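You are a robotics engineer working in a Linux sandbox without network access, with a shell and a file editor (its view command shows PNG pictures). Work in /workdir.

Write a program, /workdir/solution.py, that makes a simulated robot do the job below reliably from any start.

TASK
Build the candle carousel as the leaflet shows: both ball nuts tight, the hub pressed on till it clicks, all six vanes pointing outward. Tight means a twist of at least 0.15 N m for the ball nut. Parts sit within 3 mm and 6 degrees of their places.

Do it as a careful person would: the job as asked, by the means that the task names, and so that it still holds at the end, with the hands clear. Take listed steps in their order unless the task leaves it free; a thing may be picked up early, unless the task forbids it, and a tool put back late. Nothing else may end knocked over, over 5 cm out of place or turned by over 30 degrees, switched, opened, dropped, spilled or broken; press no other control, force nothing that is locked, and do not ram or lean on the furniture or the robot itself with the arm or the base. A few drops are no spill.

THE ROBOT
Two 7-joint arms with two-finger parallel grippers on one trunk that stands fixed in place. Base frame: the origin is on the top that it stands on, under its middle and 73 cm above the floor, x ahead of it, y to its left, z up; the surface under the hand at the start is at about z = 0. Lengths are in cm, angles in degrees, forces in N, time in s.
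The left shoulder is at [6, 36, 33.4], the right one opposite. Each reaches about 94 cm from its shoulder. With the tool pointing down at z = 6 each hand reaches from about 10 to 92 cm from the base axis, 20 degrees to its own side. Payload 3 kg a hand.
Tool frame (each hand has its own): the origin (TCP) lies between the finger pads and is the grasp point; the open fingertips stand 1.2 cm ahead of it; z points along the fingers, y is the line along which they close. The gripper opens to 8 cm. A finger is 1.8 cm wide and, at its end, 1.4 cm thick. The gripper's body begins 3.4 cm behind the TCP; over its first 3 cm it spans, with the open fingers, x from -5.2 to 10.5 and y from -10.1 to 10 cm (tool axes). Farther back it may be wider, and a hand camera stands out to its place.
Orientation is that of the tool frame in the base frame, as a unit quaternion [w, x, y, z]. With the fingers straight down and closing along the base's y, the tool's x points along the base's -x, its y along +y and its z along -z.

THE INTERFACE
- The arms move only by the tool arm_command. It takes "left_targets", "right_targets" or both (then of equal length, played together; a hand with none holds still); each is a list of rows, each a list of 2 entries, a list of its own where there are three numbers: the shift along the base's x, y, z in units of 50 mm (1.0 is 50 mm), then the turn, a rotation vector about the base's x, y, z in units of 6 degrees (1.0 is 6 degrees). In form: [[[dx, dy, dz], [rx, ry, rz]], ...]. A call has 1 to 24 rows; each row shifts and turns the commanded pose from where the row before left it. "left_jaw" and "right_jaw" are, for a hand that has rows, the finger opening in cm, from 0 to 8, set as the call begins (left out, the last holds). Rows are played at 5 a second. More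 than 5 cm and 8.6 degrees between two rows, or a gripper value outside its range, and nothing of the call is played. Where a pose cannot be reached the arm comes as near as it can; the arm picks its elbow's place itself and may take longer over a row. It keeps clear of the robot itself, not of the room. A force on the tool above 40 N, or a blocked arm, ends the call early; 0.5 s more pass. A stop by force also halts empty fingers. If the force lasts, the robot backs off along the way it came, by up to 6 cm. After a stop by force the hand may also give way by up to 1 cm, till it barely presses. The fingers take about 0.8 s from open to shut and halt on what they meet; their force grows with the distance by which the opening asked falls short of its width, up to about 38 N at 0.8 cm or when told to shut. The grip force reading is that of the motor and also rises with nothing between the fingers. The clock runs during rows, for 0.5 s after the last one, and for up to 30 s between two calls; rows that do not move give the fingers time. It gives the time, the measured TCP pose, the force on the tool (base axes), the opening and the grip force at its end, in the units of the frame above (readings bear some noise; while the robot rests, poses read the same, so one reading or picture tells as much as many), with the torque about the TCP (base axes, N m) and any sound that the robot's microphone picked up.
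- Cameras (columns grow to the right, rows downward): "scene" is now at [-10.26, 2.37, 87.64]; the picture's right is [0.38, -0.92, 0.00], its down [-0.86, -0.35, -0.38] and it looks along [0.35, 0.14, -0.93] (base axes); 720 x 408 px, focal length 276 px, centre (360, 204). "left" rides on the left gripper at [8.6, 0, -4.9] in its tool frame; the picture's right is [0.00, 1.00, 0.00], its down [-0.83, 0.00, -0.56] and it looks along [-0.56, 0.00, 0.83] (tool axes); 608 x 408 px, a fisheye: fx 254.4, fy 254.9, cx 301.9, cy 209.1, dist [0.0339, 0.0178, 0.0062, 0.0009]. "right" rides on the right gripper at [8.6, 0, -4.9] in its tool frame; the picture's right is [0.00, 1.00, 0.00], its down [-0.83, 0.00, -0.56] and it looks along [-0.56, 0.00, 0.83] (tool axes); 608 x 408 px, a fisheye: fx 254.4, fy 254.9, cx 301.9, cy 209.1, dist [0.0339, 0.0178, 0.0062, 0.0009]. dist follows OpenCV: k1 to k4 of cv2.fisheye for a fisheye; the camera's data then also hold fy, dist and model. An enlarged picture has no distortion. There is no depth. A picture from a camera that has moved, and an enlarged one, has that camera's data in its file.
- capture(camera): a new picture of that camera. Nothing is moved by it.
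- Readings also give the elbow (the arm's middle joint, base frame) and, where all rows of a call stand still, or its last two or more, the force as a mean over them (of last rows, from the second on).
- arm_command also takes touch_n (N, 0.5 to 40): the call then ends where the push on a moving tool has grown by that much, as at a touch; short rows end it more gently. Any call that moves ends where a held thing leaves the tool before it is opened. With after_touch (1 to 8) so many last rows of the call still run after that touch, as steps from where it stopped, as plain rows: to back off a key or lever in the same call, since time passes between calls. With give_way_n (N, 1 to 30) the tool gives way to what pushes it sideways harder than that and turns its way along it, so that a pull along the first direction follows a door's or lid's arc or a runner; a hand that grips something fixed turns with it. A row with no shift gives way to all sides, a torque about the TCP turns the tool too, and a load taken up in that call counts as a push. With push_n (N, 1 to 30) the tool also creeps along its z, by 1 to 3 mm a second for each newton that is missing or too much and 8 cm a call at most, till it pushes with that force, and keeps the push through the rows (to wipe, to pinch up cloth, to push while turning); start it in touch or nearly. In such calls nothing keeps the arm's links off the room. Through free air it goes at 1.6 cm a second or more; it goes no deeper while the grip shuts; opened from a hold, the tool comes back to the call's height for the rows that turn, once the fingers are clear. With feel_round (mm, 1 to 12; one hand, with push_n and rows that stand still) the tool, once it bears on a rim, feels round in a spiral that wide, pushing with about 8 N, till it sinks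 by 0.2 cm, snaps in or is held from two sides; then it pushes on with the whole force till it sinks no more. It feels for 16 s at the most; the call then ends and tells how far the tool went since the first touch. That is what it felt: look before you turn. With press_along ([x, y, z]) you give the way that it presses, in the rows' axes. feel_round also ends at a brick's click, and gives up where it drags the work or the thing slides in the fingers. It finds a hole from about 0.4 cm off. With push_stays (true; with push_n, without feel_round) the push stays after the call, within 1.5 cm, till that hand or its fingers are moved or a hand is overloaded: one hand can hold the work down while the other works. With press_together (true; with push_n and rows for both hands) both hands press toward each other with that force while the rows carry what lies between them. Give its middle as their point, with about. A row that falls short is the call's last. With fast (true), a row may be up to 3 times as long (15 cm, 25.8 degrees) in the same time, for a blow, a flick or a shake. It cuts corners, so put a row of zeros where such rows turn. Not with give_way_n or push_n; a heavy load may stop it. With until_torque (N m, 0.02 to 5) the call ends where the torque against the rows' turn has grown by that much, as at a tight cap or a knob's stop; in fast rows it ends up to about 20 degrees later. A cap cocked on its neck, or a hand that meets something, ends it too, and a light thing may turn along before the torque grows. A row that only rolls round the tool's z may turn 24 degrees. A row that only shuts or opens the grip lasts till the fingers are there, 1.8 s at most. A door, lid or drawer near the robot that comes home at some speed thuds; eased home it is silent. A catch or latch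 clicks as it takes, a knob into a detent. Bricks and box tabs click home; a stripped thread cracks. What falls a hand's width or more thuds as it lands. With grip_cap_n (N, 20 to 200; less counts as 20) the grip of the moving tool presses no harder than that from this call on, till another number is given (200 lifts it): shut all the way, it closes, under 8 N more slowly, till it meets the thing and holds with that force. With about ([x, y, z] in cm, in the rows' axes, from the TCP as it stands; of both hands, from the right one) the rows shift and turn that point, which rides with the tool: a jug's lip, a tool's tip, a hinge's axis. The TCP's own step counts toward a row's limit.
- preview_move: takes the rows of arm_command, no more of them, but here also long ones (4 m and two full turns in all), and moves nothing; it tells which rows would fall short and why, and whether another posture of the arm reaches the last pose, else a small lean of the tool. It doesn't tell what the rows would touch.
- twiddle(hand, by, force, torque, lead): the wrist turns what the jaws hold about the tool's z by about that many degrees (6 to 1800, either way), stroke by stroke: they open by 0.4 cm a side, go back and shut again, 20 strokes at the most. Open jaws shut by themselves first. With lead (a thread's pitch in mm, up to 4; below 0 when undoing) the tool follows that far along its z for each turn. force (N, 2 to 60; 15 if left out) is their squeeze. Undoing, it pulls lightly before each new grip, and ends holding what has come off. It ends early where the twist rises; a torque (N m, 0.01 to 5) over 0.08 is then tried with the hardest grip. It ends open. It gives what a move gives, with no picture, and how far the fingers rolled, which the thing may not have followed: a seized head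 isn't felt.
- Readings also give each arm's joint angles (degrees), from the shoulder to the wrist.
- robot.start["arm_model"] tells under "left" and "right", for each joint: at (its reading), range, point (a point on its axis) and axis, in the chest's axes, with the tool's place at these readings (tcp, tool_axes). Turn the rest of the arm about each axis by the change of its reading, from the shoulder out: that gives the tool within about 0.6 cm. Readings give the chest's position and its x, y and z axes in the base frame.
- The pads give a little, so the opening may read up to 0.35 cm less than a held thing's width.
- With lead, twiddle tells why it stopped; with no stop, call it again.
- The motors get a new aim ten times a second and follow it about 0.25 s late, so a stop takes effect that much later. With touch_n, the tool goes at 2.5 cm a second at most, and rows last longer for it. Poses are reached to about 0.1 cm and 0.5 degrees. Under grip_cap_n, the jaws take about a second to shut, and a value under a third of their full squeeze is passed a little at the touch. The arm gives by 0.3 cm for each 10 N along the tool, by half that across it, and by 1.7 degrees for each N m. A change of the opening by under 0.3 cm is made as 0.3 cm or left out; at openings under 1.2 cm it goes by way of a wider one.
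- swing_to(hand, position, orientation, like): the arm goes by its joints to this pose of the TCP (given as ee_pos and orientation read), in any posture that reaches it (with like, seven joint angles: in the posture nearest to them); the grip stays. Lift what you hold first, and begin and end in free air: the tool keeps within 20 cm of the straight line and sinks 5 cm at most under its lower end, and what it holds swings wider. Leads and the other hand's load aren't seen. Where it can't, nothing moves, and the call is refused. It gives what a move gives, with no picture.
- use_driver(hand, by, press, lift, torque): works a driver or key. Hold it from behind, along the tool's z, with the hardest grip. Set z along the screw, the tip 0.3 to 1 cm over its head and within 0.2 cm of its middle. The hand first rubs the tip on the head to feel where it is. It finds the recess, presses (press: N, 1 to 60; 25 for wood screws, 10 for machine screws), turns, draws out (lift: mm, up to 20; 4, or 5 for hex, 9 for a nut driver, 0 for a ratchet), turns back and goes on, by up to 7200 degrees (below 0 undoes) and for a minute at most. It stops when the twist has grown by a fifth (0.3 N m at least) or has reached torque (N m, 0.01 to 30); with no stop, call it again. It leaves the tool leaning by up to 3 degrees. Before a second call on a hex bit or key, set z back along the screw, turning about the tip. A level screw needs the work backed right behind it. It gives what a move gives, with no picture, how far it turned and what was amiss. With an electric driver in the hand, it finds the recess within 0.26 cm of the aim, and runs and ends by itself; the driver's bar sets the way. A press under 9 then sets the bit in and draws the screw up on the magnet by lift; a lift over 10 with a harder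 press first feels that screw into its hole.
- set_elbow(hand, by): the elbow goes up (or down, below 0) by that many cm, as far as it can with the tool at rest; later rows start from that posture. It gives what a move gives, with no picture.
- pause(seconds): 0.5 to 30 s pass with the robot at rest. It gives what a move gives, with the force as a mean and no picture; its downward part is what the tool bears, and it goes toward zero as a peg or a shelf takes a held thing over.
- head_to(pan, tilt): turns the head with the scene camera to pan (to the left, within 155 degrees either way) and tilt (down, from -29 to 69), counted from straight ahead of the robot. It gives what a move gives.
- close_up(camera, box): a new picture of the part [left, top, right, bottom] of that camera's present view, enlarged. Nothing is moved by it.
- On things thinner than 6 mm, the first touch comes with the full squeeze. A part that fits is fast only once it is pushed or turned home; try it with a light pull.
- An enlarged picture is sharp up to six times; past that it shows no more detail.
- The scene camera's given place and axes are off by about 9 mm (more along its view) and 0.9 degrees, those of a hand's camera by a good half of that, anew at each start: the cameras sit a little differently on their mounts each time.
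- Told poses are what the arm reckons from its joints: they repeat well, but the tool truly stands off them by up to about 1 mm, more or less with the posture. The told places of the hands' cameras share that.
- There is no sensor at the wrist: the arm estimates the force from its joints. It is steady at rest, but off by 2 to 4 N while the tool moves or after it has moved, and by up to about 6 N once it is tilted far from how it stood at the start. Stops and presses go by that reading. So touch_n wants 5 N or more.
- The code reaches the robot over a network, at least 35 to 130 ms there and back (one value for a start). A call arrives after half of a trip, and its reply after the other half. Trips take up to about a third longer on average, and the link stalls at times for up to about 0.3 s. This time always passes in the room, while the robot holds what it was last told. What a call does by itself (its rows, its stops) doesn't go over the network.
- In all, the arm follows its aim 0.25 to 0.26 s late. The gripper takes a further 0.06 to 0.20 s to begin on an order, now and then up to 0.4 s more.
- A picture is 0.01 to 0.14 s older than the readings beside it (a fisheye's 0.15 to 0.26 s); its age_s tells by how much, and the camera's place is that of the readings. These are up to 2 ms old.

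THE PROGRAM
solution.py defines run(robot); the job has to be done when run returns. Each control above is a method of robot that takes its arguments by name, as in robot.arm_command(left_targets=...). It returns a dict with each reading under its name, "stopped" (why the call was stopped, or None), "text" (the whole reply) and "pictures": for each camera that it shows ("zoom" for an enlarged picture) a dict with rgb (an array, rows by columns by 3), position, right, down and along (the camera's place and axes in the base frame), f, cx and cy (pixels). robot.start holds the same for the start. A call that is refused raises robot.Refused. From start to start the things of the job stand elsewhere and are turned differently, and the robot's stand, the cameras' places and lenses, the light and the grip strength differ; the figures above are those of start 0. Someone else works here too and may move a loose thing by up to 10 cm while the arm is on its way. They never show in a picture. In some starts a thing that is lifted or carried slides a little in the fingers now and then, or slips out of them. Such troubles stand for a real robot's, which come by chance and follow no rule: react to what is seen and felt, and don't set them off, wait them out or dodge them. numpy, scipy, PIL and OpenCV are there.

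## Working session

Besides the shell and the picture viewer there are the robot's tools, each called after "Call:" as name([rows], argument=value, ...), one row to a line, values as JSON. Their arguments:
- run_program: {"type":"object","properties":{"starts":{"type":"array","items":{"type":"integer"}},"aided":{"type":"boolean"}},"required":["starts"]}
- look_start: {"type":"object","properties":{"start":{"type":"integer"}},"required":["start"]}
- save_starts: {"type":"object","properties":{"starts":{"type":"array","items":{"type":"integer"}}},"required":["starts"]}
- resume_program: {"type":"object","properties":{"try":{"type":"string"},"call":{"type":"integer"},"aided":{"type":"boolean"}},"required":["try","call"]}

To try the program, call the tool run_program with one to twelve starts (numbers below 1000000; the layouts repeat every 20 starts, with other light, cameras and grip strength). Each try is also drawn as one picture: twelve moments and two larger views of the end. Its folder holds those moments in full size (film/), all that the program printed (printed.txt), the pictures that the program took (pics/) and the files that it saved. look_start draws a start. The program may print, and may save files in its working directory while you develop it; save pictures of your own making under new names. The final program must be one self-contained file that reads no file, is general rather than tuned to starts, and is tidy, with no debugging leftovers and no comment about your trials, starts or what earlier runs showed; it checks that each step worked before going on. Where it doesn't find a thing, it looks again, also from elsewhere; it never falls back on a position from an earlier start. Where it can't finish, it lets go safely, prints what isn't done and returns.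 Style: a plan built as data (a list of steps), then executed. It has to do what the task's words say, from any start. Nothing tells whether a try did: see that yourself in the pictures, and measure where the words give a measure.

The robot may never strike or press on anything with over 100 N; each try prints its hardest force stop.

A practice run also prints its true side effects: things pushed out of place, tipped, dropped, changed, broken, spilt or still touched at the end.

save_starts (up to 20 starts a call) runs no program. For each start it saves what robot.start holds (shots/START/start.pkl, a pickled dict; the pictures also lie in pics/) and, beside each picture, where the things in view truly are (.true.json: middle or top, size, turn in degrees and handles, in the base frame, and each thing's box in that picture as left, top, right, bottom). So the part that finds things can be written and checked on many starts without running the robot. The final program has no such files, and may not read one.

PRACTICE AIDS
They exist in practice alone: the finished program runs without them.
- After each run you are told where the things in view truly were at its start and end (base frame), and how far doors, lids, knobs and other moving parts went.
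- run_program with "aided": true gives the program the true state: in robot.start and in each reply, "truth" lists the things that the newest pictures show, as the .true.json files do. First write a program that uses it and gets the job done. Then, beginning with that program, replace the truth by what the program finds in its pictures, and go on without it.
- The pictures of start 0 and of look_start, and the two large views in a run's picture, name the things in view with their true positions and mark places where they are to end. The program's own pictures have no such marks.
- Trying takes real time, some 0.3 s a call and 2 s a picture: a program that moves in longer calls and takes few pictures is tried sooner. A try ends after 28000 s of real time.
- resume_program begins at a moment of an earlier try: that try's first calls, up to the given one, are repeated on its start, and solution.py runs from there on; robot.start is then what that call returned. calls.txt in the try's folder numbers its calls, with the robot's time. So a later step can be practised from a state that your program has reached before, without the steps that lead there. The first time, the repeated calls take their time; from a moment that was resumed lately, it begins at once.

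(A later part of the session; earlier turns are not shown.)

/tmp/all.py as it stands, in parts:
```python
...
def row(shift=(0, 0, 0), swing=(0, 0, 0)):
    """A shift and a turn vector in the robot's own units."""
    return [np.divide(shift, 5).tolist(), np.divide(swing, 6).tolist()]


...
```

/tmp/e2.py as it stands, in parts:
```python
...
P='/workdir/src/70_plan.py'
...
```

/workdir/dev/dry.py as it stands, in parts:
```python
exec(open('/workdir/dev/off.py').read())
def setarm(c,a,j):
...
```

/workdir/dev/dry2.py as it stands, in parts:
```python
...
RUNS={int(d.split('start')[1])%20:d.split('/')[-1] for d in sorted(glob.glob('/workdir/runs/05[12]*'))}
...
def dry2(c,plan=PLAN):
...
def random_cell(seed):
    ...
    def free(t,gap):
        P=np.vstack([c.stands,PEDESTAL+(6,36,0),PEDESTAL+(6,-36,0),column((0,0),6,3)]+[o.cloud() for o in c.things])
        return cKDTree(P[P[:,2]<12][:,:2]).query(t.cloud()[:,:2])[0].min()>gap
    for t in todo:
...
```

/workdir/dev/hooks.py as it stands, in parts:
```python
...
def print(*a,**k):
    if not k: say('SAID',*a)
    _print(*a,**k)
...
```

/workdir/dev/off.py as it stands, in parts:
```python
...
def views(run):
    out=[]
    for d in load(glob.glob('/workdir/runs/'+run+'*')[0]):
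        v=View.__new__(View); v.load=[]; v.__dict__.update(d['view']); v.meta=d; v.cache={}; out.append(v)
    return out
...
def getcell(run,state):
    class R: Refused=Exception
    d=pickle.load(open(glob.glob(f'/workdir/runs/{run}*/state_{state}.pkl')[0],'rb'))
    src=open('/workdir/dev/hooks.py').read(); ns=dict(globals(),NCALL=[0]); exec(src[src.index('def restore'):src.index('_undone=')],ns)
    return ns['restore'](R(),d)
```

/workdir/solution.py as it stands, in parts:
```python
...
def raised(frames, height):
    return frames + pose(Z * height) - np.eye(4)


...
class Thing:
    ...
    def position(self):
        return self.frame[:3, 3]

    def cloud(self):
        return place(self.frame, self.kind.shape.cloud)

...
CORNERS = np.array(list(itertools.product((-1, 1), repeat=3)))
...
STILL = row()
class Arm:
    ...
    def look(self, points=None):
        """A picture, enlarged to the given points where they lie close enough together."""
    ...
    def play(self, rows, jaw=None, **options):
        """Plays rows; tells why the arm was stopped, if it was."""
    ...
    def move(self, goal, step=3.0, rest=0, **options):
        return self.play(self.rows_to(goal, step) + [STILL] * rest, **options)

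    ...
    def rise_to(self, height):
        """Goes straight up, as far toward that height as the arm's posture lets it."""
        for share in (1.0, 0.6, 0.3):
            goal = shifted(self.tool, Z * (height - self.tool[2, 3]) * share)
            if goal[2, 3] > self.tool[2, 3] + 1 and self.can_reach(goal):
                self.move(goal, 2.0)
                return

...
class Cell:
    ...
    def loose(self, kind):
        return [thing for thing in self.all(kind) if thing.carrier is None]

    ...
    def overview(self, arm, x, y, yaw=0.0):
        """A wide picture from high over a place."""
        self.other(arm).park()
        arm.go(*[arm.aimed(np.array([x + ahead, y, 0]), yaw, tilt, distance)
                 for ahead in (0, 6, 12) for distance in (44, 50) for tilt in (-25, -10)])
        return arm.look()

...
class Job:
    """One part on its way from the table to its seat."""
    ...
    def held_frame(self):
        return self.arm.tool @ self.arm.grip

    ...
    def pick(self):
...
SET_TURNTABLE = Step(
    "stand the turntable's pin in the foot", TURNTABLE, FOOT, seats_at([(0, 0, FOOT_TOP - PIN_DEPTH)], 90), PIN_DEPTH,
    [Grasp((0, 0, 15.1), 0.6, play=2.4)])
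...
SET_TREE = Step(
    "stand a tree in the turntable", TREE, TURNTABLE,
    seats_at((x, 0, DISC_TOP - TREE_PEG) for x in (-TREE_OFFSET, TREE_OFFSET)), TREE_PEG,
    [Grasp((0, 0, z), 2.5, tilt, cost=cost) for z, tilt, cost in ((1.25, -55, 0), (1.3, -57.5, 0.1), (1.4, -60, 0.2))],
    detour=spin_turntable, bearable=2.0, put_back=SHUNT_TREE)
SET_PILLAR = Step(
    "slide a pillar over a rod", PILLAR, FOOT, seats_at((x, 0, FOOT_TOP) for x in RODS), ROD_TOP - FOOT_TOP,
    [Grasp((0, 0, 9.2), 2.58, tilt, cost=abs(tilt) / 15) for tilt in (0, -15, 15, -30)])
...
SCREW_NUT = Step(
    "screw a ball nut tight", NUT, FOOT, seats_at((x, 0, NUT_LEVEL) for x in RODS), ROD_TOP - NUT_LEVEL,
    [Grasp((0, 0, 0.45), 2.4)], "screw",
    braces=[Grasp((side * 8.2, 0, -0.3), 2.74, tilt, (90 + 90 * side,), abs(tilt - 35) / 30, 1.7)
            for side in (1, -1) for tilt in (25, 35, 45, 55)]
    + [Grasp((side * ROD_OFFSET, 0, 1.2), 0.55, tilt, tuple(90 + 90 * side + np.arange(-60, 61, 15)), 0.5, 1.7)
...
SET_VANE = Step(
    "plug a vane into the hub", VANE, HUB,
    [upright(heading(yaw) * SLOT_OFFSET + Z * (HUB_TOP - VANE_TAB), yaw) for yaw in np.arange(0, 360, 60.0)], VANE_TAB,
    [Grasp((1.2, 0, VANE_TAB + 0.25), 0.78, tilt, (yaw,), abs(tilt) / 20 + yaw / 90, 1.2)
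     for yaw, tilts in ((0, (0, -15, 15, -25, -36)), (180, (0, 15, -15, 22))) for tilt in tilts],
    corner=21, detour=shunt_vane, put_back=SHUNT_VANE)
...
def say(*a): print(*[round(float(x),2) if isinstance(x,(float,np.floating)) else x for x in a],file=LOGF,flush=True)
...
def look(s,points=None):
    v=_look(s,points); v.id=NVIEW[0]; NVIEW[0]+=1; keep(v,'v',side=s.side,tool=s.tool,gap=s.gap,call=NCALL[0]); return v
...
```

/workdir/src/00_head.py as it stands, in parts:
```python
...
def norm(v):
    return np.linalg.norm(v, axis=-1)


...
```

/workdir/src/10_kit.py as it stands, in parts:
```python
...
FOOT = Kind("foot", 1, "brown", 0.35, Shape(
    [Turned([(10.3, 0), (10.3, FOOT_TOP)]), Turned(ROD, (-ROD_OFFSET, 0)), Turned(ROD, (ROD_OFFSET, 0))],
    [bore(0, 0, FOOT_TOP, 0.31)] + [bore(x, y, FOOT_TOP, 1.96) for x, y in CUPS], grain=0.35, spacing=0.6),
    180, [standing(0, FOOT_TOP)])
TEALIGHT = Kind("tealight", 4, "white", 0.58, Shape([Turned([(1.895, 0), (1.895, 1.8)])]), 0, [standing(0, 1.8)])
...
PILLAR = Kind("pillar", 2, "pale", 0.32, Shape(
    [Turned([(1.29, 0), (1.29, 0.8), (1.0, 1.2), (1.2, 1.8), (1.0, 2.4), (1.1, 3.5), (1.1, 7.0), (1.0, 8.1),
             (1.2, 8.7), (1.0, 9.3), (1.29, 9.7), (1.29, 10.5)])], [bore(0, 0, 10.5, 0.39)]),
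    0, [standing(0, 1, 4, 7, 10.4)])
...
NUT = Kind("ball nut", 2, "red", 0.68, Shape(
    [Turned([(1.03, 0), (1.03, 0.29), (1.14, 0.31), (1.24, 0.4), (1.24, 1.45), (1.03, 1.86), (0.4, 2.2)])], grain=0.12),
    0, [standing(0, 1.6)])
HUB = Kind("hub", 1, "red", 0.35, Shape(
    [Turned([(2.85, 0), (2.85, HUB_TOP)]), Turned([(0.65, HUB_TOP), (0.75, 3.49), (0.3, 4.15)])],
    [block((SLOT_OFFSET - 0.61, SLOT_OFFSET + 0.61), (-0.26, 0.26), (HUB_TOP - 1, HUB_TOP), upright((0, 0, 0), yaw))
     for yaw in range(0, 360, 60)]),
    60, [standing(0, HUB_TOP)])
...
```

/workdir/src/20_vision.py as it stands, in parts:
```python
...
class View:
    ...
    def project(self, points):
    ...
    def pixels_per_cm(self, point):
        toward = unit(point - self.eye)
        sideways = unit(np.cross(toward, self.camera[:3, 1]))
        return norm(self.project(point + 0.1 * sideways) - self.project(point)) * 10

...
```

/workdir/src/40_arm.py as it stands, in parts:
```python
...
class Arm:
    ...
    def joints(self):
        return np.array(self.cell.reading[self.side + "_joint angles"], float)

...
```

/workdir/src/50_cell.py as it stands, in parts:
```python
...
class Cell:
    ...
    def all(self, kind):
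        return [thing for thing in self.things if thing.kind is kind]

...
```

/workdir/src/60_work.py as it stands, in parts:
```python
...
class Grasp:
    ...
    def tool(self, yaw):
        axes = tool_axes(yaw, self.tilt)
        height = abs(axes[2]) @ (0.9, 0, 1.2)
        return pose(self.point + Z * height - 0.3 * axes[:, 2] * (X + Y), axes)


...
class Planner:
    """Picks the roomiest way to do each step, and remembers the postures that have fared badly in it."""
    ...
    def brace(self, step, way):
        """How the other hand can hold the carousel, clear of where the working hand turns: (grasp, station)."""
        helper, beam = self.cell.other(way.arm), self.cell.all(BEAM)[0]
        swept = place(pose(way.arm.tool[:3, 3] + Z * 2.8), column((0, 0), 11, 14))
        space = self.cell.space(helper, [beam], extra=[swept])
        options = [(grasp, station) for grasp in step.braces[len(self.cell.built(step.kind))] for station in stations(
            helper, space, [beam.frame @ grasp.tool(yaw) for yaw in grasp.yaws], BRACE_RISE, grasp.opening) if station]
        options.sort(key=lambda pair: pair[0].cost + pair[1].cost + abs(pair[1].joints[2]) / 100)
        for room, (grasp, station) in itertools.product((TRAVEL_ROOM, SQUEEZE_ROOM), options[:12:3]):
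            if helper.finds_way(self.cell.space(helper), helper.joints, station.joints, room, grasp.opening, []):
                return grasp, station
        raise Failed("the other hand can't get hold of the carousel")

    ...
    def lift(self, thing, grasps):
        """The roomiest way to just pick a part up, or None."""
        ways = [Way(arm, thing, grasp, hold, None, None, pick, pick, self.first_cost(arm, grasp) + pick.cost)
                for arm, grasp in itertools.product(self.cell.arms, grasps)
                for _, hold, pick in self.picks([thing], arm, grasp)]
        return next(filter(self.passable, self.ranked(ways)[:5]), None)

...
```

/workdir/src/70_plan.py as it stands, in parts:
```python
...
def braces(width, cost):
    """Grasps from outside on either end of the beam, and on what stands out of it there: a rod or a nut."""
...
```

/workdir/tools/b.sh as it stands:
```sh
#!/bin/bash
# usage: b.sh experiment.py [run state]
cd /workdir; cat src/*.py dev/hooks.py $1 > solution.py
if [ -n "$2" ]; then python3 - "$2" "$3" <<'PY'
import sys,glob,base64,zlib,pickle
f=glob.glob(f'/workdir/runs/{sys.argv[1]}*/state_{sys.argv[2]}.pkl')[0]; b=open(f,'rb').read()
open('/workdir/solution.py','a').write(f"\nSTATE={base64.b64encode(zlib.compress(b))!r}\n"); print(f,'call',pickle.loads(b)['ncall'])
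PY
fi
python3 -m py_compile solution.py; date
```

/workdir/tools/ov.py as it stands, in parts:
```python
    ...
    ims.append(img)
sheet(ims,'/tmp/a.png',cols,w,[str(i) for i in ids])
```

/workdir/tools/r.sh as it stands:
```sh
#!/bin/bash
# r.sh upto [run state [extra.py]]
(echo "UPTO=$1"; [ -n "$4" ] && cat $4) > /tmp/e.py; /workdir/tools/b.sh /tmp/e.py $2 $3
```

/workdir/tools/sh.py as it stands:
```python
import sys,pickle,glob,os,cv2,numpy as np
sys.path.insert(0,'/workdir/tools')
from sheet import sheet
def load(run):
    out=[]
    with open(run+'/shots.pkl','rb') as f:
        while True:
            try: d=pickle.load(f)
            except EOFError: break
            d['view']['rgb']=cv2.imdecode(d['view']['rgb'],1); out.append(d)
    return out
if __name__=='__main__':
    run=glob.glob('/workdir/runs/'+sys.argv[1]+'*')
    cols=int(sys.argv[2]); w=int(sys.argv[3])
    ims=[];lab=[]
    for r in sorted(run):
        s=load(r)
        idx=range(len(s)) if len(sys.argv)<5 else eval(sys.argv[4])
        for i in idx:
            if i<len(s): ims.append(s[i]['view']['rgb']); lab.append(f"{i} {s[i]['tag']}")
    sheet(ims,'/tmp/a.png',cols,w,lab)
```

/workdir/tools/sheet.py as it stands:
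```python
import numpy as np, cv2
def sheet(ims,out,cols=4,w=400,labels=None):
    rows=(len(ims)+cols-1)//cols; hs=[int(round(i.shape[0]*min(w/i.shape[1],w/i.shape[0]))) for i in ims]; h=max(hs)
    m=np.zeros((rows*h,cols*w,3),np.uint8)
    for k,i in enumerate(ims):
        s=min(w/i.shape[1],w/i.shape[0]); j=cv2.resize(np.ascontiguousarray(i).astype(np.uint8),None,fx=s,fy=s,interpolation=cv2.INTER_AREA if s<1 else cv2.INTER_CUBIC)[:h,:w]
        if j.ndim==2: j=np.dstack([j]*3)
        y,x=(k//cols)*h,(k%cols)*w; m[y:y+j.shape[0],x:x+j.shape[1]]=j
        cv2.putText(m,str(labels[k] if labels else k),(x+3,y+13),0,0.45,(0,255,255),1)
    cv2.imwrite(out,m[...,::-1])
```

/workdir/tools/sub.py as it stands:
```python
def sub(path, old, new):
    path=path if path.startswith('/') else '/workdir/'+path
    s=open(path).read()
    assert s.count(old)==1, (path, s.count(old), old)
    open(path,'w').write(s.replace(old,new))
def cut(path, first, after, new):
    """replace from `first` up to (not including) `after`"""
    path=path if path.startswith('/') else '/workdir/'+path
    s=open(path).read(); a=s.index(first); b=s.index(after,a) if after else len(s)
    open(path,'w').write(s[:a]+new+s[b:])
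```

```bash
cd /workdir; python3 - <<'E'
import sys; sys.path.insert(0,'tools')
from sub import sub,cut
sub('src/60_work.py',"options[:12:3]):","options[:12]):")
E
cat > /tmp/drop.py <<'E'
def work_through(planner, plan):
    cell=planner.cell
    for step,n in ((SET_VANE,4),(SET_PILLAR,2),(SET_TREE,2),(SCREW_NUT,1),(SET_TURNTABLE,1)):
        todo=sorted(cell.loose(step.kind),key=lambda t:-t.position[0])[:n]
        for thing in todo:
            try:
                way=planner.lift(thing,step.grasps)
                if not way: say('NOWAY',step.kind.name); continue
                job=Job(planner,step,way); z=thing.position[2]; at=thing.cloud().mean(0); old=thing.frame
                job.pick(); arm=way.arm
                arm.move(raised(arm.tool,z+4.2-job.held_frame()[2,3]),1.0)
                arm.held=None; arm.play([STILL]*5,jaw=arm.gap+0.4); thing.frame=old
                arm.rise_to(arm.tool[2,3]+10)
                v=arm.look(at+CORNERS*(8,8,0)); say('DROP',step.kind.name,v.id,at)
            except Failed as f: say('XX',f)
    v=cell.overview(cell.right,36,-10); v=cell.overview(cell.left,36,40)
E
tools/r.sh 19 "" "" /tmp/drop.py; tail -22 solution.py | head -5
```

```text
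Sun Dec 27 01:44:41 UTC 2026
    PLAN=PLAN[:UPTO]
    try: _run(robot)
    except Exception: say(traceback.format_exc()); raise
    say('END cpu',time.process_time())
UPTO=19
```

Call:
run_program(starts=[0,3,8])

```text
start 0: the program ran to its end; ended at 335 s after 254 calls; force stops 0; side effects: none; picture: runs/054_start0/film.png
truly, at the start (base frame, cm): carousel foot middle [33.6, 14.2, 7.4], turned -93.0 degrees; tall tealight middle [16.7, 0.8, 1.0], turned -102.0 degrees; tall tealight middle [25.9, -2.5, 1.0], turned -90.0 degrees; tall tealight middle [10.5, -2.3, 1.0], turned -79.0 degrees; tall tealight middle [10.3, -18.3, 1.0], turned -78.0 degrees; turntable with spindle middle [42.5, -3.0, 9.3], turned -90.0 degrees; turned tree middle [39.0, -12.7, 3.5], turned -90.0 degrees; turned pillar middle [33.5, 0.3, 5.3], turned -96.0 degrees; turned tree middle [39.0, -18.3, 3.5], turned -90.0 degrees; turned pillar middle [35.1, -6.2, 5.3], turned -86.0 degrees; cross beam middle [42.3, 43.7, 0.5], turned -83.0 degrees; wooden vane middle [24.5, 49.9, 1.9], turned -90.0 degrees; wooden vane middle [29.7, 49.9, 1.9], turned -90.0 degrees; wooden vane middle [34.9, 49.9, 1.9], turned -90.0 degrees; wooden vane middle [24.5, 35.9, 1.9], turned -90.0 degrees; wooden vane middle [29.7, 35.9, 1.9], turned -90.0 degrees
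truly, at the end (base frame, cm): carousel foot middle [33.6, 14.2, 7.4], turned -93.0 degrees; tall tealight middle [16.7, 0.8, 1.0], turned -102.0 degrees; tall tealight middle [25.9, -2.5, 1.0], turned -90.0 degrees; tall tealight middle [10.5, -2.3, 1.0], turned -79.0 degrees; tall tealight middle [10.3, -18.3, 1.0], turned -78.0 degrees; turntable with spindle middle [42.6, -3.0, 9.3], turned -90.0 degrees; turned tree middle [39.0, -12.7, 3.5], turned -90.0 degrees; turned pillar middle [33.5, 0.3, 5.3], turned -89.0 degrees; turned tree middle [39.0, -18.3, 3.5], turned -90.0 degrees; turned pillar middle [38.1, 0.7, 1.2], turned -31.0 degrees; cross beam middle [42.3, 43.7, 0.5], turned -83.0 degrees; wooden vane middle [24.5, 49.9, 1.9], turned -90.0 degrees; wooden vane middle [29.9, 48.6, 2.1], turned -105.0 degrees; wooden vane middle [35.2, 49.9, 1.9], turned -86.0 degrees; wooden vane middle [24.5, 35.9, 1.9], turned -90.0 degrees; wooden vane middle [29.8, 35.9, 1.9], turned -89.0 degrees
not done: set a tealight in its recess (4 to go)
not done: stand the turntable's pin in the foot (1 to go)
not done: stand a tree in the turntable (2 to go)
not done: slide a pillar over a rod (2 to go)
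not done: lay the beam over the spindle and the rods (1 to go)
not done: screw a ball nut tight (2 to go)
not done: press the hub on the spindle (1 to go)
not done: plug a vane into the hub (6 to go)

start 3: the program ran to its end; ended at 322 s after 248 calls; force stops 0; side effects: none; picture: runs/054_start3/film.png
truly, at the start (base frame, cm): carousel foot middle [31.6, 5.5, 7.4], turned -97.0 degrees; tall tealight middle [21.9, -10.1, 1.0], turned -84.0 degrees; tall tealight middle [15.1, -13.7, 1.0], turned -111.0 degrees; tall tealight middle [17.4, -22.4, 1.0], turned -119.0 degrees; tall tealight middle [22.1, -30.4, 1.0], turned -79.0 degrees; turntable with spindle middle [42.5, -13.0, 9.3], turned -90.0 degrees; turned tree middle [39.0, -22.7, 3.5], turned -90.0 degrees; turned pillar middle [33.6, -10.8, 5.3], turned -100.0 degrees; turned tree middle [39.0, -28.3, 3.5], turned -90.0 degrees; turned pillar middle [28.9, -15.9, 5.3], turned -77.0 degrees; cross beam middle [42.0, 30.3, 0.5], turned -82.0 degrees; wooden vane middle [24.5, 39.9, 1.9], turned -90.0 degrees; wooden vane middle [29.7, 39.9, 1.9], turned -90.0 degrees; wooden vane middle [34.9, 39.9, 1.9], turned -90.0 degrees; wooden vane middle [24.5, 25.9, 1.9], turned -90.0 degrees; wooden vane middle [29.7, 25.9, 1.9], turned -90.0 degrees
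truly, at the end (base frame, cm): carousel foot middle [31.6, 5.5, 7.4], turned -97.0 degrees; tall tealight middle [21.9, -10.1, 1.0], turned -84.0 degrees; tall tealight middle [15.1, -13.7, 1.0], turned -111.0 degrees; tall tealight middle [17.4, -22.4, 1.0], turned -119.0 degrees; tall tealight middle [22.1, -30.4, 1.0], turned -79.0 degrees; turntable with spindle middle [42.5, -13.0, 9.3], turned -90.0 degrees; turned tree middle [39.0, -22.7, 3.5], turned -90.0 degrees; turned pillar middle [33.4, -11.1, 5.3], turned -102.0 degrees; turned tree middle [53.1, -25.9, 1.1], turned -164.0 degrees; turned pillar middle [28.9, -15.9, 5.3], turned -76.0 degrees; cross beam middle [42.0, 30.3, 0.5], turned -82.0 degrees; wooden vane middle [24.5, 39.9, 1.9], turned -90.0 degrees; wooden vane middle [29.7, 39.9, 1.9], turned -91.0 degrees; wooden vane middle [35.0, 39.9, 1.9], turned -89.0 degrees; wooden vane middle [24.5, 25.9, 1.9], turned -90.0 degrees; wooden vane middle [30.0, 24.1, 2.1], turned -92.0 degrees
not done: set a tealight in its recess (4 to go)
not done: stand the turntable's pin in the foot (1 to go)
not done: stand a tree in the turntable (2 to go)
not done: slide a pillar over a rod (2 to go)
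not done: lay the beam over the spindle and the rods (1 to go)
not done: screw a ball nut tight (2 to go)
not done: press the hub on the spindle (1 to go)
not done: plug a vane into the hub (6 to go)

start 8: the program ran to its end; ended at 328 s after 251 calls; force stops 0; side effects: none; picture: runs/054_start8/film.png
truly, at the start (base frame, cm): carousel foot middle [34.4, 18.0, 7.4], turned -86.0 degrees; tall tealight middle [17.6, 1.7, 1.0], turned -72.0 degrees; tall tealight middle [19.7, -8.6, 1.0], turned -84.0 degrees; tall tealight middle [13.3, -4.6, 1.0], turned -71.0 degrees; tall tealight middle [14.3, -16.1, 1.0], turned -56.0 degrees; turntable with spindle middle [42.5, -3.0, 9.3], turned -90.0 degrees; turned tree middle [39.0, -12.7, 3.5], turned -90.0 degrees; turned pillar middle [29.7, -0.4, 5.3], turned -63.0 degrees; turned tree middle [39.0, -18.3, 3.5], turned -90.0 degrees; turned pillar middle [29.6, -9.1, 5.3], turned -59.0 degrees; cross beam middle [43.0, 40.4, 0.5], turned -96.0 degrees; wooden vane middle [24.5, 49.9, 1.9], turned -90.0 degrees; wooden vane middle [29.7, 49.9, 1.9], turned -90.0 degrees; wooden vane middle [34.9, 49.9, 1.9], turned -90.0 degrees; wooden vane middle [24.5, 35.9, 1.9], turned -90.0 degrees; wooden vane middle [29.7, 35.9, 1.9], turned -90.0 degrees
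truly, at the end (base frame, cm): carousel foot middle [34.4, 18.0, 7.4], turned -86.0 degrees; tall tealight middle [17.6, 1.7, 1.0], turned -72.0 degrees; tall tealight middle [19.4, -8.7, 1.0], turned -82.0 degrees; tall tealight middle [13.3, -4.6, 1.0], turned -71.0 degrees; tall tealight middle [14.3, -16.1, 1.0], turned -56.0 degrees; turntable with spindle middle [42.5, -3.0, 9.3], turned -90.0 degrees; turned tree middle [39.0, -12.7, 3.5], turned -90.0 degrees; turned pillar middle [29.7, -0.4, 5.3], turned -61.0 degrees; turned tree middle [39.0, -18.3, 3.5], turned -90.0 degrees; turned pillar middle [27.6, -4.5, 1.2], turned 64.0 degrees; cross beam middle [43.0, 40.4, 0.5], turned -96.0 degrees; wooden vane middle [24.5, 49.9, 1.9], turned -90.0 degrees; wooden vane middle [29.7, 49.8, 2.1], turned -90.0 degrees; wooden vane middle [34.9, 49.9, 1.9], turned -90.0 degrees; wooden vane middle [24.5, 35.9, 1.9], turned -90.0 degrees; wooden vane middle [29.7, 34.8, 2.1], turned -121.0 degrees
not done: set a tealight in its recess (4 to go)
not done: stand the turntable's pin in the foot (1 to go)
not done: stand a tree in the turntable (2 to go)
not done: slide a pillar over a rod (2 to go)
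not done: lay the beam over the spindle and the rods (1 to go)
not done: screw a ball nut tight (2 to go)
not done: press the hub on the spindle (1 to go)
not done: plug a vane into the hub (6 to go)
```

```bash
cd /workdir; grep -hE "^(DROP|XX|NOWAY)" runs/054_start*/log.txt | cut -c1-70 | tr '\n' ';'; cat > /tmp/dv.py <<'E'
exec(open('/workdir/dev/off.py').read())
import re
rows=[]
for n in (0,3,8):
    V={v.id:v for v in views(f'054_start{n}')}; row=[]
    for l in open(f'/workdir/runs/054_start{n}/log.txt'):
        if l.startswith('DROP vane'):
            i=int(l.split()[2]); at=np.array(l[l.index('[')+1:l.index(']')].split(),float); v=V[i]; u=v.project(at); s=v.pixels_per_cm(at)*9
            M=np.array([[160/s,0,160-u[0]*160/s],[0,160/s,160-u[1]*160/s]]); row.append(cv2.warpAffine(v.rgb,M,(320,320),flags=cv2.INTER_CUBIC))
    row+=[np.zeros((320,320,3),np.uint8)]*(4-len(row)); rows.append(np.hstack(row))
cv2.imwrite('/tmp/a.png',np.vstack(rows)[...,::-1])
E
python3 /tmp/dv.py;  cat /tmp/r2.txt /tmp/r3.txt | wc -l; grep -hE "FAIL|NOBRACE|MOVE|Error|Trace" /tmp/r2.txt /tmp/r3.txt | cut -c1-330
```

```text
DROP vane 21 [34.9  50.49  2.41];DROP vane 25 [34.85 36.49  2.41];DROP vane 29 [29.74 50.49  2.42];DROP vane 33 [29.64 36.5   2.38];DROP pillar 37 [35.2  -6.15  5.22];DROP pillar 41 [33.53  0.31  5.23];DROP tree 45 [ 38.87 -18.21   3.06];NOWAY tree;DROP ball nut 49 [27.01 -9.76  0.86];DROP turntable 53 [42.41 -3.04  4.65];DROP vane 19 [34.88 26.56  2.44];DROP vane 23 [34.89 40.56  2.37];DROP vane 27 [29.73 40.59  2.35];DROP vane 31 [29.69 26.58  2.42];DROP pillar 35 [ 33.62 -10.78   5.26];DROP pillar 39 [ 28.9  -15.85   5.23];NOWAY tree;DROP tree 43 [ 38.97 -28.14   2.97];DROP ball nut 47 [ 33.39 -29.68   0.83];DROP turntable 51 [ 42.43 -12.97   4.68];DROP vane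 19 [35.02 50.44  2.33];DROP vane 23 [34.98 36.49  2.36];DROP vane 27 [29.84 50.48  2.32];DROP vane 31 [29.77 36.53  2.34];DROP pillar 35 [29.75 -0.35  5.21];DROP pillar 39 [29.63 -9.11  5.13];DROP tree 43 [ 38.92 -18.28   2.96];NOWAY tree;DROP ball nut 47 [ 33.16 -19.44   0.85];DROP turntable 51 [42.43 -3.06  4.58];18
r32 teL0 teL1 teL1 teL1 tuL0 trL2 trR2 piL1 piL1 beL1 baR2/r FAIL(no hand can take a ball nut to its place) huR3 vaR3 vaL5 vaR1 vaR2 vaL3 vaL3 cpu 34
r34 teL0 teL0 teL1 FAIL(no hand can take a tealight to its place) tuL0 trR3 [tu180] trR2 piL1 piL1 beL1 baR1/b baL1/b huL0 vaR3 vaL4 vaR1 vaR2 vaL3 vaL3 cpu 50
r14 teL1 teL1 teL3 [MOVE pil [ 31. -10.]->[ 25. -12.]] [MOVE pil [20. -6.]->[43. 12.]] teL2 tuL0 [MOVE pil [43. 12.]->[31. -9.]] trR2 [tu180] trR2 piR1 piR2 beL1 baR2/r [fo-21] baL0/NUT huL0 vaR4 vaL4 vaR1 vaR3 vaL3 vaL3 cpu 353
r17 teL0 teL1 teR2 teR2 tuR0 trR2 trR3 piR1 piR1 beL3 baR2/r [fo-21] baL1/NOBRACE huR1 vaR1 vaL1 vaL3 vaL3 vaL4 [shunt]L4 vaL4 cpu 82
r37 teL0 teL1 teL1 teR3 tuR0 trR3 [tu180] trR4 piL1 piL1 beL1 baR2/b FAIL(no hand can take a ball nut to its place) huR0 vaR3 vaL4 vaR1 vaR2 vaL3 vaL3 cpu 76
r41 teL1 teR1 teL2 teR5 tuR0 [tu-30] trR4 [MOVE pil [26. -4.]->[ 31. -12.]] [MOVE hub [ 48. -25.]->[22. -9.]] [tu-150] trR2 piR1 piL1 beL1 baR1/b baL1/b huL0 vaR3 vaL4 vaR1 vaR2 vaL3 vaL3 cpu 155
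r43 teL0 teL1 teL1 teR4 tuR0 trR3 [MOVE hub [ 46. -27.]->[25. -9.]] [tu180] trR2 piR1 piL1 beL2 baR4/b baL1/b huL0 vaR3 vaL4 vaR1 vaR2 vaL3 vaL3 cpu 107
```

View /tmp/a.png

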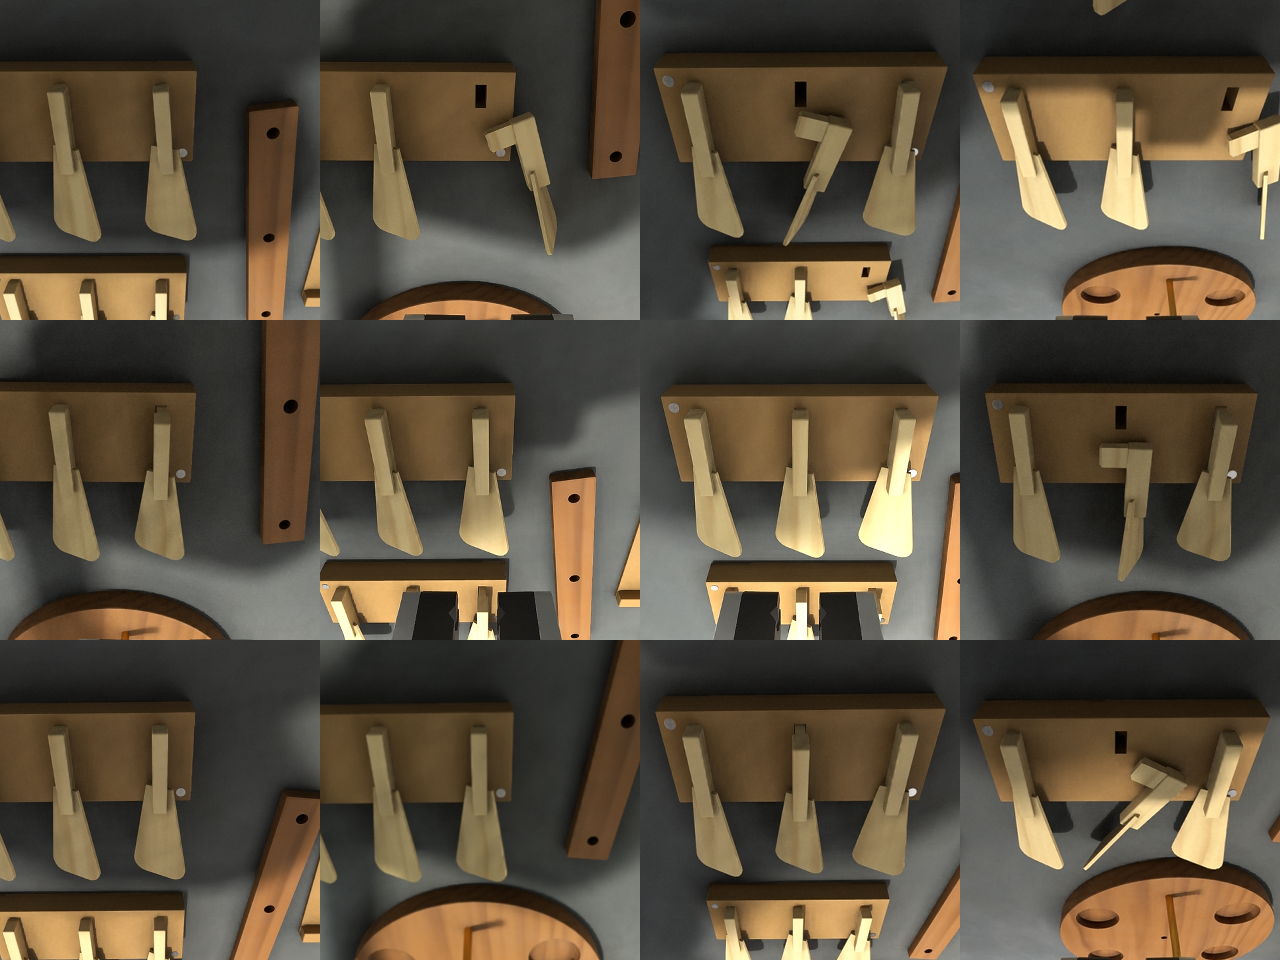

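```bash
cd /workdir; export OMP_NUM_THREADS=1 OPENBLAS_NUM_THREADS=1; cat > /tmp/q15.py <<'E'
import sys
sys.argv[1:]=[]
exec(open('/workdir/dev/dry2.py').read())
for s in (14,34,37,41,43):
    c=random_cell(s); print(s,[(t.kind.name[:3],*t.position[:2].round().astype(int).tolist(),*([round(norm(t.position[:2]-(6,-36)))] if t.kind in(TEALIGHT,NUT) else [])) for t in c.things if t.kind.name not in('vane','leaflet','beam')])
print()
for n in range(20):
    c=getcell(RUNS[n],0); print(n,[(t.kind.name[:3],*t.position[:2].round().astype(int).tolist()) for t in c.things if t.kind in (TEALIGHT,PILLAR,HUB)])
E
python3 /tmp/q15.py | tr -d "'" | sed 's/, /,/g'
```

```text
14 [(foo,28,7),(tur,43,-13),(tre,39,-23),(tre,39,-28),(hub,50,-28),(pil,31,-10),(pil,20,-6),(bal,19,-25,17),(bal,34,-19,33),(tea,24,-10,31),(tea,26,-16,29),(tea,14,-3,34),(tea,27,-31,22)]
34 [(foo,34,4),(tur,43,-13),(tre,39,-28),(tre,39,-23),(hub,56,-26),(pil,29,-16),(pil,27,-11),(bal,42,-35,36),(bal,31,-26,27),(tea,15,-22,17),(tea,24,-25,21),(tea,17,-15,24),(tea,19,-34,13)]
37 [(foo,35,3),(tur,43,-13),(tre,39,-23),(tre,39,-28),(hub,48,-29),(pil,28,-12),(pil,31,-19),(bal,25,-20,25),(tea,9,-14,22),(tea,18,-19,21),(tea,14,-9,28),(tea,23,-7,33),(bal,16,-28,13)]
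41 [(foo,37,4),(tur,43,-13),(tre,39,-23),(tre,39,-28),(hub,48,-25),(pil,28,-20),(bal,33,-20,31),(bal,34,-28,29),(tea,16,-4,33),(tea,15,-13,25),(tea,30,-36,24),(tea,19,-32,14),(pil,26,-4)]
43 [(foo,36,7),(tur,42,-13),(tre,39,-23),(tre,39,-28),(hub,46,-27),(pil,28,-21),(pil,34,-10),(bal,32,-22,30),(tea,25,-13,30),(tea,14,-9,29),(tea,22,-18,24),(tea,20,-35,14),(bal,16,-24,16)]

0 [(hub,51,-17),(pil,34,0),(pil,35,-6),(tea,17,1),(tea,11,-2),(tea,26,-2),(tea,10,-18)]
1 [(hub,50,-26),(pil,20,-4),(pil,33,-14),(tea,23,-18),(tea,23,-11),(tea,33,-7),(tea,13,-15)]
2 [(hub,47,-24),(pil,32,-13),(pil,45,-5),(tea,25,-17),(tea,24,-9),(tea,18,-23),(tea,11,-19)]
3 [(hub,49,-27),(pil,34,-11),(pil,29,-16),(tea,18,-22),(tea,15,-14),(tea,22,-30),(tea,22,-10)]
4 [(hub,52,-24),(pil,32,-11),(tea,10,-8),(tea,12,-18),(tea,23,-11),(tea,24,-34),(pil,29,-19)]
5 [(hub,50,-28),(pil,31,-13),(tea,23,-20),(tea,26,-10),(tea,13,-7),(tea,16,-21),(pil,30,-19)]
6 [(hub,57,-11),(pil,31,-2),(pil,29,-10),(tea,17,-16),(tea,18,-23),(tea,15,10),(tea,17,-5)]
7 [(hub,47,-15),(pil,32,0),(pil,29,-7),(tea,13,-6),(tea,20,-5),(tea,16,-24),(tea,11,8)]
8 [(hub,56,-13),(pil,30,0),(pil,30,-9),(tea,18,2),(tea,14,-16),(tea,20,-8),(tea,13,-4)]
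9 [(hub,56,-16),(pil,32,-12),(tea,26,-16),(tea,16,-9),(tea,14,-23),(tea,26,-29),(pil,32,-17)]
10 [(hub,57,-18),(pil,31,-10),(tea,26,-18),(tea,19,-12),(tea,19,-19),(tea,33,-36),(pil,32,-19)]
11 [(hub,47,-14),(pil,22,7),(pil,32,-10),(tea,14,4),(tea,11,-17),(tea,26,-13),(tea,17,-7)]
12 [(hub,50,-18),(pil,29,-1),(pil,35,-6),(tea,15,1),(tea,12,-6),(tea,21,-4),(tea,12,-22)]
13 [(hub,58,-20),(pil,19,-6),(pil,29,-11),(tea,34,-17),(tea,24,-11),(tea,18,-24),(tea,37,-36)]
14 [(hub,49,-17),(pil,30,-2),(tea,20,0),(tea,22,-10),(tea,12,6),(tea,19,-23),(pil,28,-8)]
15 [(hub,53,-24),(pil,35,-11),(pil,29,-12),(tea,26,-18),(tea,16,-9),(tea,19,-25),(tea,31,-37)]
16 [(hub,48,-25),(pil,31,-10),(pil,31,-18),(tea,25,-18),(tea,18,-11),(tea,25,-26),(tea,17,-26)]
17 [(hub,54,-25),(pil,29,-10),(tea,23,-10),(tea,17,-11),(tea,16,-19),(tea,35,-37),(pil,30,-20)]
18 [(hub,57,-14),(pil,30,-2),(pil,29,-6),(tea,18,3),(tea,21,-6),(tea,16,-21),(tea,25,-14)]
19 [(hub,47,-24),(pil,20,-3),(pil,32,-13),(tea,25,-16),(tea,26,-24),(tea,16,-22),(tea,20,-8)]
```

```bash
cd /workdir; pkill -f dev/dry2.py; cat /tmp/r2.txt /tmp/r3.txt > /tmp/r23.txt; wc -l < /tmp/r23.txt; python3 - <<'E'
import sys; sys.path.insert(0,'tools')
from sub import sub,cut
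sub('dev/dry2.py',"        return cKDTree(P[P[:,2]<12][:,:2]).query(t.cloud()[:,:2])[0].min()>gap","        return cKDTree(P[P[:,2]<12][:,:2]).query(t.cloud()[:,:2])[0].min()>gap and norm(t.position[:2]-(6,-36))>(15 if t.kind is TEALIGHT else 17)")
E
for r in 051 052 053; do grep -h "^TROUBLE\|^SAID" runs/${r}*/log.txt | grep -v "TROUBLE\|is built" | sed 's/[0-9.]\+/N/g' | sort | uniq -c | sort -rn; echo; done; awk 'length>120' src/*.py; python3 -m pyflakes <(cat src/*.py) 2>&1 | head
```

```text
18
      4 SAID the beam sits askew in the fingers; trying again
      2 SAID the hub sits askew in the fingers; trying again
      2 SAID the beam has not stayed in its seat; trying again
      1 SAID the vane sits askew in the fingers; trying again
      1 SAID the vane did not come up; trying again
      1 SAID the tree has slipped out of the fingers; trying again
      1 SAID the tealight is not where it was; trying again
      1 SAID the left hand met something; trying again
      1 SAID the left arm strays from its way; trying again
      1 SAID the hub has slipped out of the fingers; trying again
      1 SAID the ball nut is not where it was; trying again
      1 SAID the arm fell short; trying again

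      3 SAID the left hand met something; trying again
      3 SAID the left arm strays from its way; trying again
      3 SAID the hub is not where it was; trying again
      3 SAID no hand can take a tree to its place; trying again
      2 SAID the tealight is not where it was; trying again
      1 SAID the vane stopped N cm short of its seat; trying again
      1 SAID the turntable has slipped out of the fingers; trying again
      1 SAID the right arm strays from its way; trying again
      1 SAID the beam sits askew in the fingers; trying again
      1 SAID the ball nut is not where it was; trying again
      1 SAID stopped: no hand can take a tree to its place
      1 SAID not done: stand a tree in the turntable (N to go)
      1 SAID not done: slide a pillar over a rod (N to go)
      1 SAID not done: screw a ball nut tight (N to go)
      1 SAID not done: press the hub on the spindle (N to go)
      1 SAID not done: plug a vane into the hub (N to go)
      1 SAID not done: lay the beam over the spindle and the rods (N to go)

      1 SAID the vane sits askew in the fingers; trying again
      1 SAID the right arm can't get there; trying again
      1 SAID the hub has slipped out of the fingers; trying again
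python3.13: No module named pyflakes
```

```bash
cd /workdir; for f in $(grep -l "SAID the hub is not where" runs/052*/log.txt); do echo == $f; grep -B4 -A9 "SAID the hub is not where" $f | cut -c1-165 | grep -v "TROUBLE\|STATE"; done | head -70
```

```text
== runs/052_start101/log.txt
  #658 swing l 0  t 1078.9 [46.28 -5.67 34.65] F [-0.3  0.   0.3] g 7.08   
  #659 swing l 0  t 1080.9 [ 50.04 -25.68  19.82] F [-0.9 -0.5  0. ] g 7.08   
  #660 swing l 0  t 1082.1 [ 50.16 -25.73   6.86] F [ 0.3 -0.3  0.8] g 7.08   
  fit hub [101] m 0.03 [ 50.1  -26.19  -0.06] d [-0.03 -0.52  0.01] [0. 0. 0.] lean 0.0
SAID the hub is not where it was; trying again
  #664 arm_c l 2 {'left_jaw': 7.1} t 1086.2 [ 50.16 -25.71   6.82] F [ 0.4 -0.4  0.2] g 7.08   
  #666 arm_c l 8  t 1088.5 [ 50.09 -25.68  22.02] F [-1.2 -1.4 -1.3] g 7.08   
  #667 swing l 0  t 1090.6 [ 40.74 -16.62  33.81] F [-1.2  0.   0.1] g 7.08   
  #670 swing l 0  t 1093.9 [50.55 14.63 48.19] F [-0.8 -1.   0.7] g 7.08   
  #671 swing l 0  t 1095.8 [38.99 39.   53.98] F [ 0.3 -1.6  0.2] g 7.08   
  #673 swing r 0  t 1099.0 [ 25.52 -29.27  35.38] F [1.  0.2 3. ] g 4.34   
  found [('hub', 51.4, -35.0, 0.0, 14, 0)]
== runs/052_start106/log.txt
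  #641 swing l 0  t 971.3 [49.99  5.86 26.39] F [-1.8  0.6  1.4] g 7.08   
  #642 swing l 0  t 973.3 [ 57.42 -11.27  26.24] F [-1.4  3.3  1.3] g 7.08   
  #643 swing l 0  t 974.5 [ 57.5  -11.19   6.86] F [-2.5  1.1  0.9] g 7.08   
  fit hub [97] m 0.04 [ 57.49 -11.48  -0.04] d [ 0.07 -0.25  0.01] [-0.   0.   0.1] lean 0.01
SAID the hub is not where it was; trying again
  #647 arm_c l 2 {'left_jaw': 7.1} t 978.4 [ 57.47 -11.19   6.81] F [-1.6  1.4  0.8] g 7.08   
  #649 arm_c l 8  t 980.6 [ 57.39 -11.26  22.03] F [-0.1  1.3  1.7] g 7.08   
  #650 swing l 0  t 983.3 [ 51.72 -11.19  28.2 ] F [-1.5  2.6  1.5] g 7.08   
  #651 swing l 0  t 985.7 [ 44.77 -11.16  35.36] F [0.1 2.8 0.6] g 7.08   
  #654 swing l 0  t 989.1 [ 45.47 -10.17  35.41] F [-3.1  3.1  1.4] g 7.08   
  found [('hub', 59.9, -16.7, -0.0, 11, 0)]
WAY hub [ 59.87 -16.69  -0.03] left tilt 0 yaws 146 -118 cost 0.35 0.0 0.04 [  44.   56.    0.   71.   -0.   53. -169.] [ 32. -26.   2. 163.   1.  42. -84.] cpu 0.86
== runs/052_start107/log.txt
  #674 arm_c l 2 {'left_jaw': 7.1} t 1112.2 [35.16 20.72 19.14] F [ 1.  -1.6 -1.3] g 7.13   
  #675 swing l 0  t 1114.2 [43.69  1.   18.52] F [-0.1 -1.3  0.2] g 7.13   
  #676 swing l 0  t 1115.9 [ 46.66 -15.47   6.78] F [-0.4 -0.9  0.2] g 7.13   
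  fit hub [101] m 0.07 [ 45.42 -15.81  -0.08] d [-1.26 -0.33  0.  ] [-0.  -0.  -0.3] lean 0.02
SAID the hub is not where it was; trying again
  #680 arm_c l 2 {'left_jaw': 7.13} t 1119.7 [ 46.66 -15.48   6.75] F [-0.1 -0.8  0.1] g 7.13   
  #682 arm_c l 8  t 1122.1 [ 46.68 -15.43  22.03] F [ 0.6 -1.6 -1. ] g 7.13   
  #683 swing l 0  t 1125.6 [ 46.67 -15.6   27.98] F [-0.1 -2.  -1.2] g 7.13   
  #684 swing l 0  t 1128.9 [ 44.69 -15.45  35.38] F [-0.9 -2.9 -0.3] g 7.13   
  #687 swing l 0  t 1132.2 [ 45.31 -14.39  35.35] F [-1.  -2.9 -1.6] g 7.13   
  found [('hub', 48.3, -22.7, -0.0, -14, 0)]
WAY hub [ 48.27 -22.65  -0.  ] left tilt 0 yaws -164 129 cost 0.29 0.0 0.02 [  54.   50.   -0.   82.    0.   48. -110.] [  41.  -25.   -0.  163.   -0.   42. -191.] c
```

```bash
cd /workdir; cat > /tmp/force.py <<'E'
_brace=Planner.brace
def brace(s,step,way):
    if s.cell.all(FOOT)[0].position[0]<33.2:
        for g in step.braces[1]:
            if g.width==2.4: g.cost=-3
    g,st_=_brace(s,step,way); say('BRACE',g.width,g.tilt,st_.cost,st_.joints.round()); return g,st_
Planner.brace=brace
E
tools/r.sh 19 "" "" /tmp/force.py; rm -rf backup/src_055; cp -r src backup/src_055; export OMP_NUM_THREADS=1 OPENBLAS_NUM_THREADS=1; nohup nice -n 19 python3 dev/dry2.py r17 $(seq -f "r%g" 50 2 120) > /tmp/r2.txt 2>&1 &
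cd /workdir; export OMP_NUM_THREADS=1 OPENBLAS_NUM_THREADS=1; nohup nice -n 19 python3 dev/dry2.py $(seq -f "r%g" 51 2 121) > /tmp/r3.txt 2>&1 &
sleep 1
```

```text
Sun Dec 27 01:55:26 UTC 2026
```

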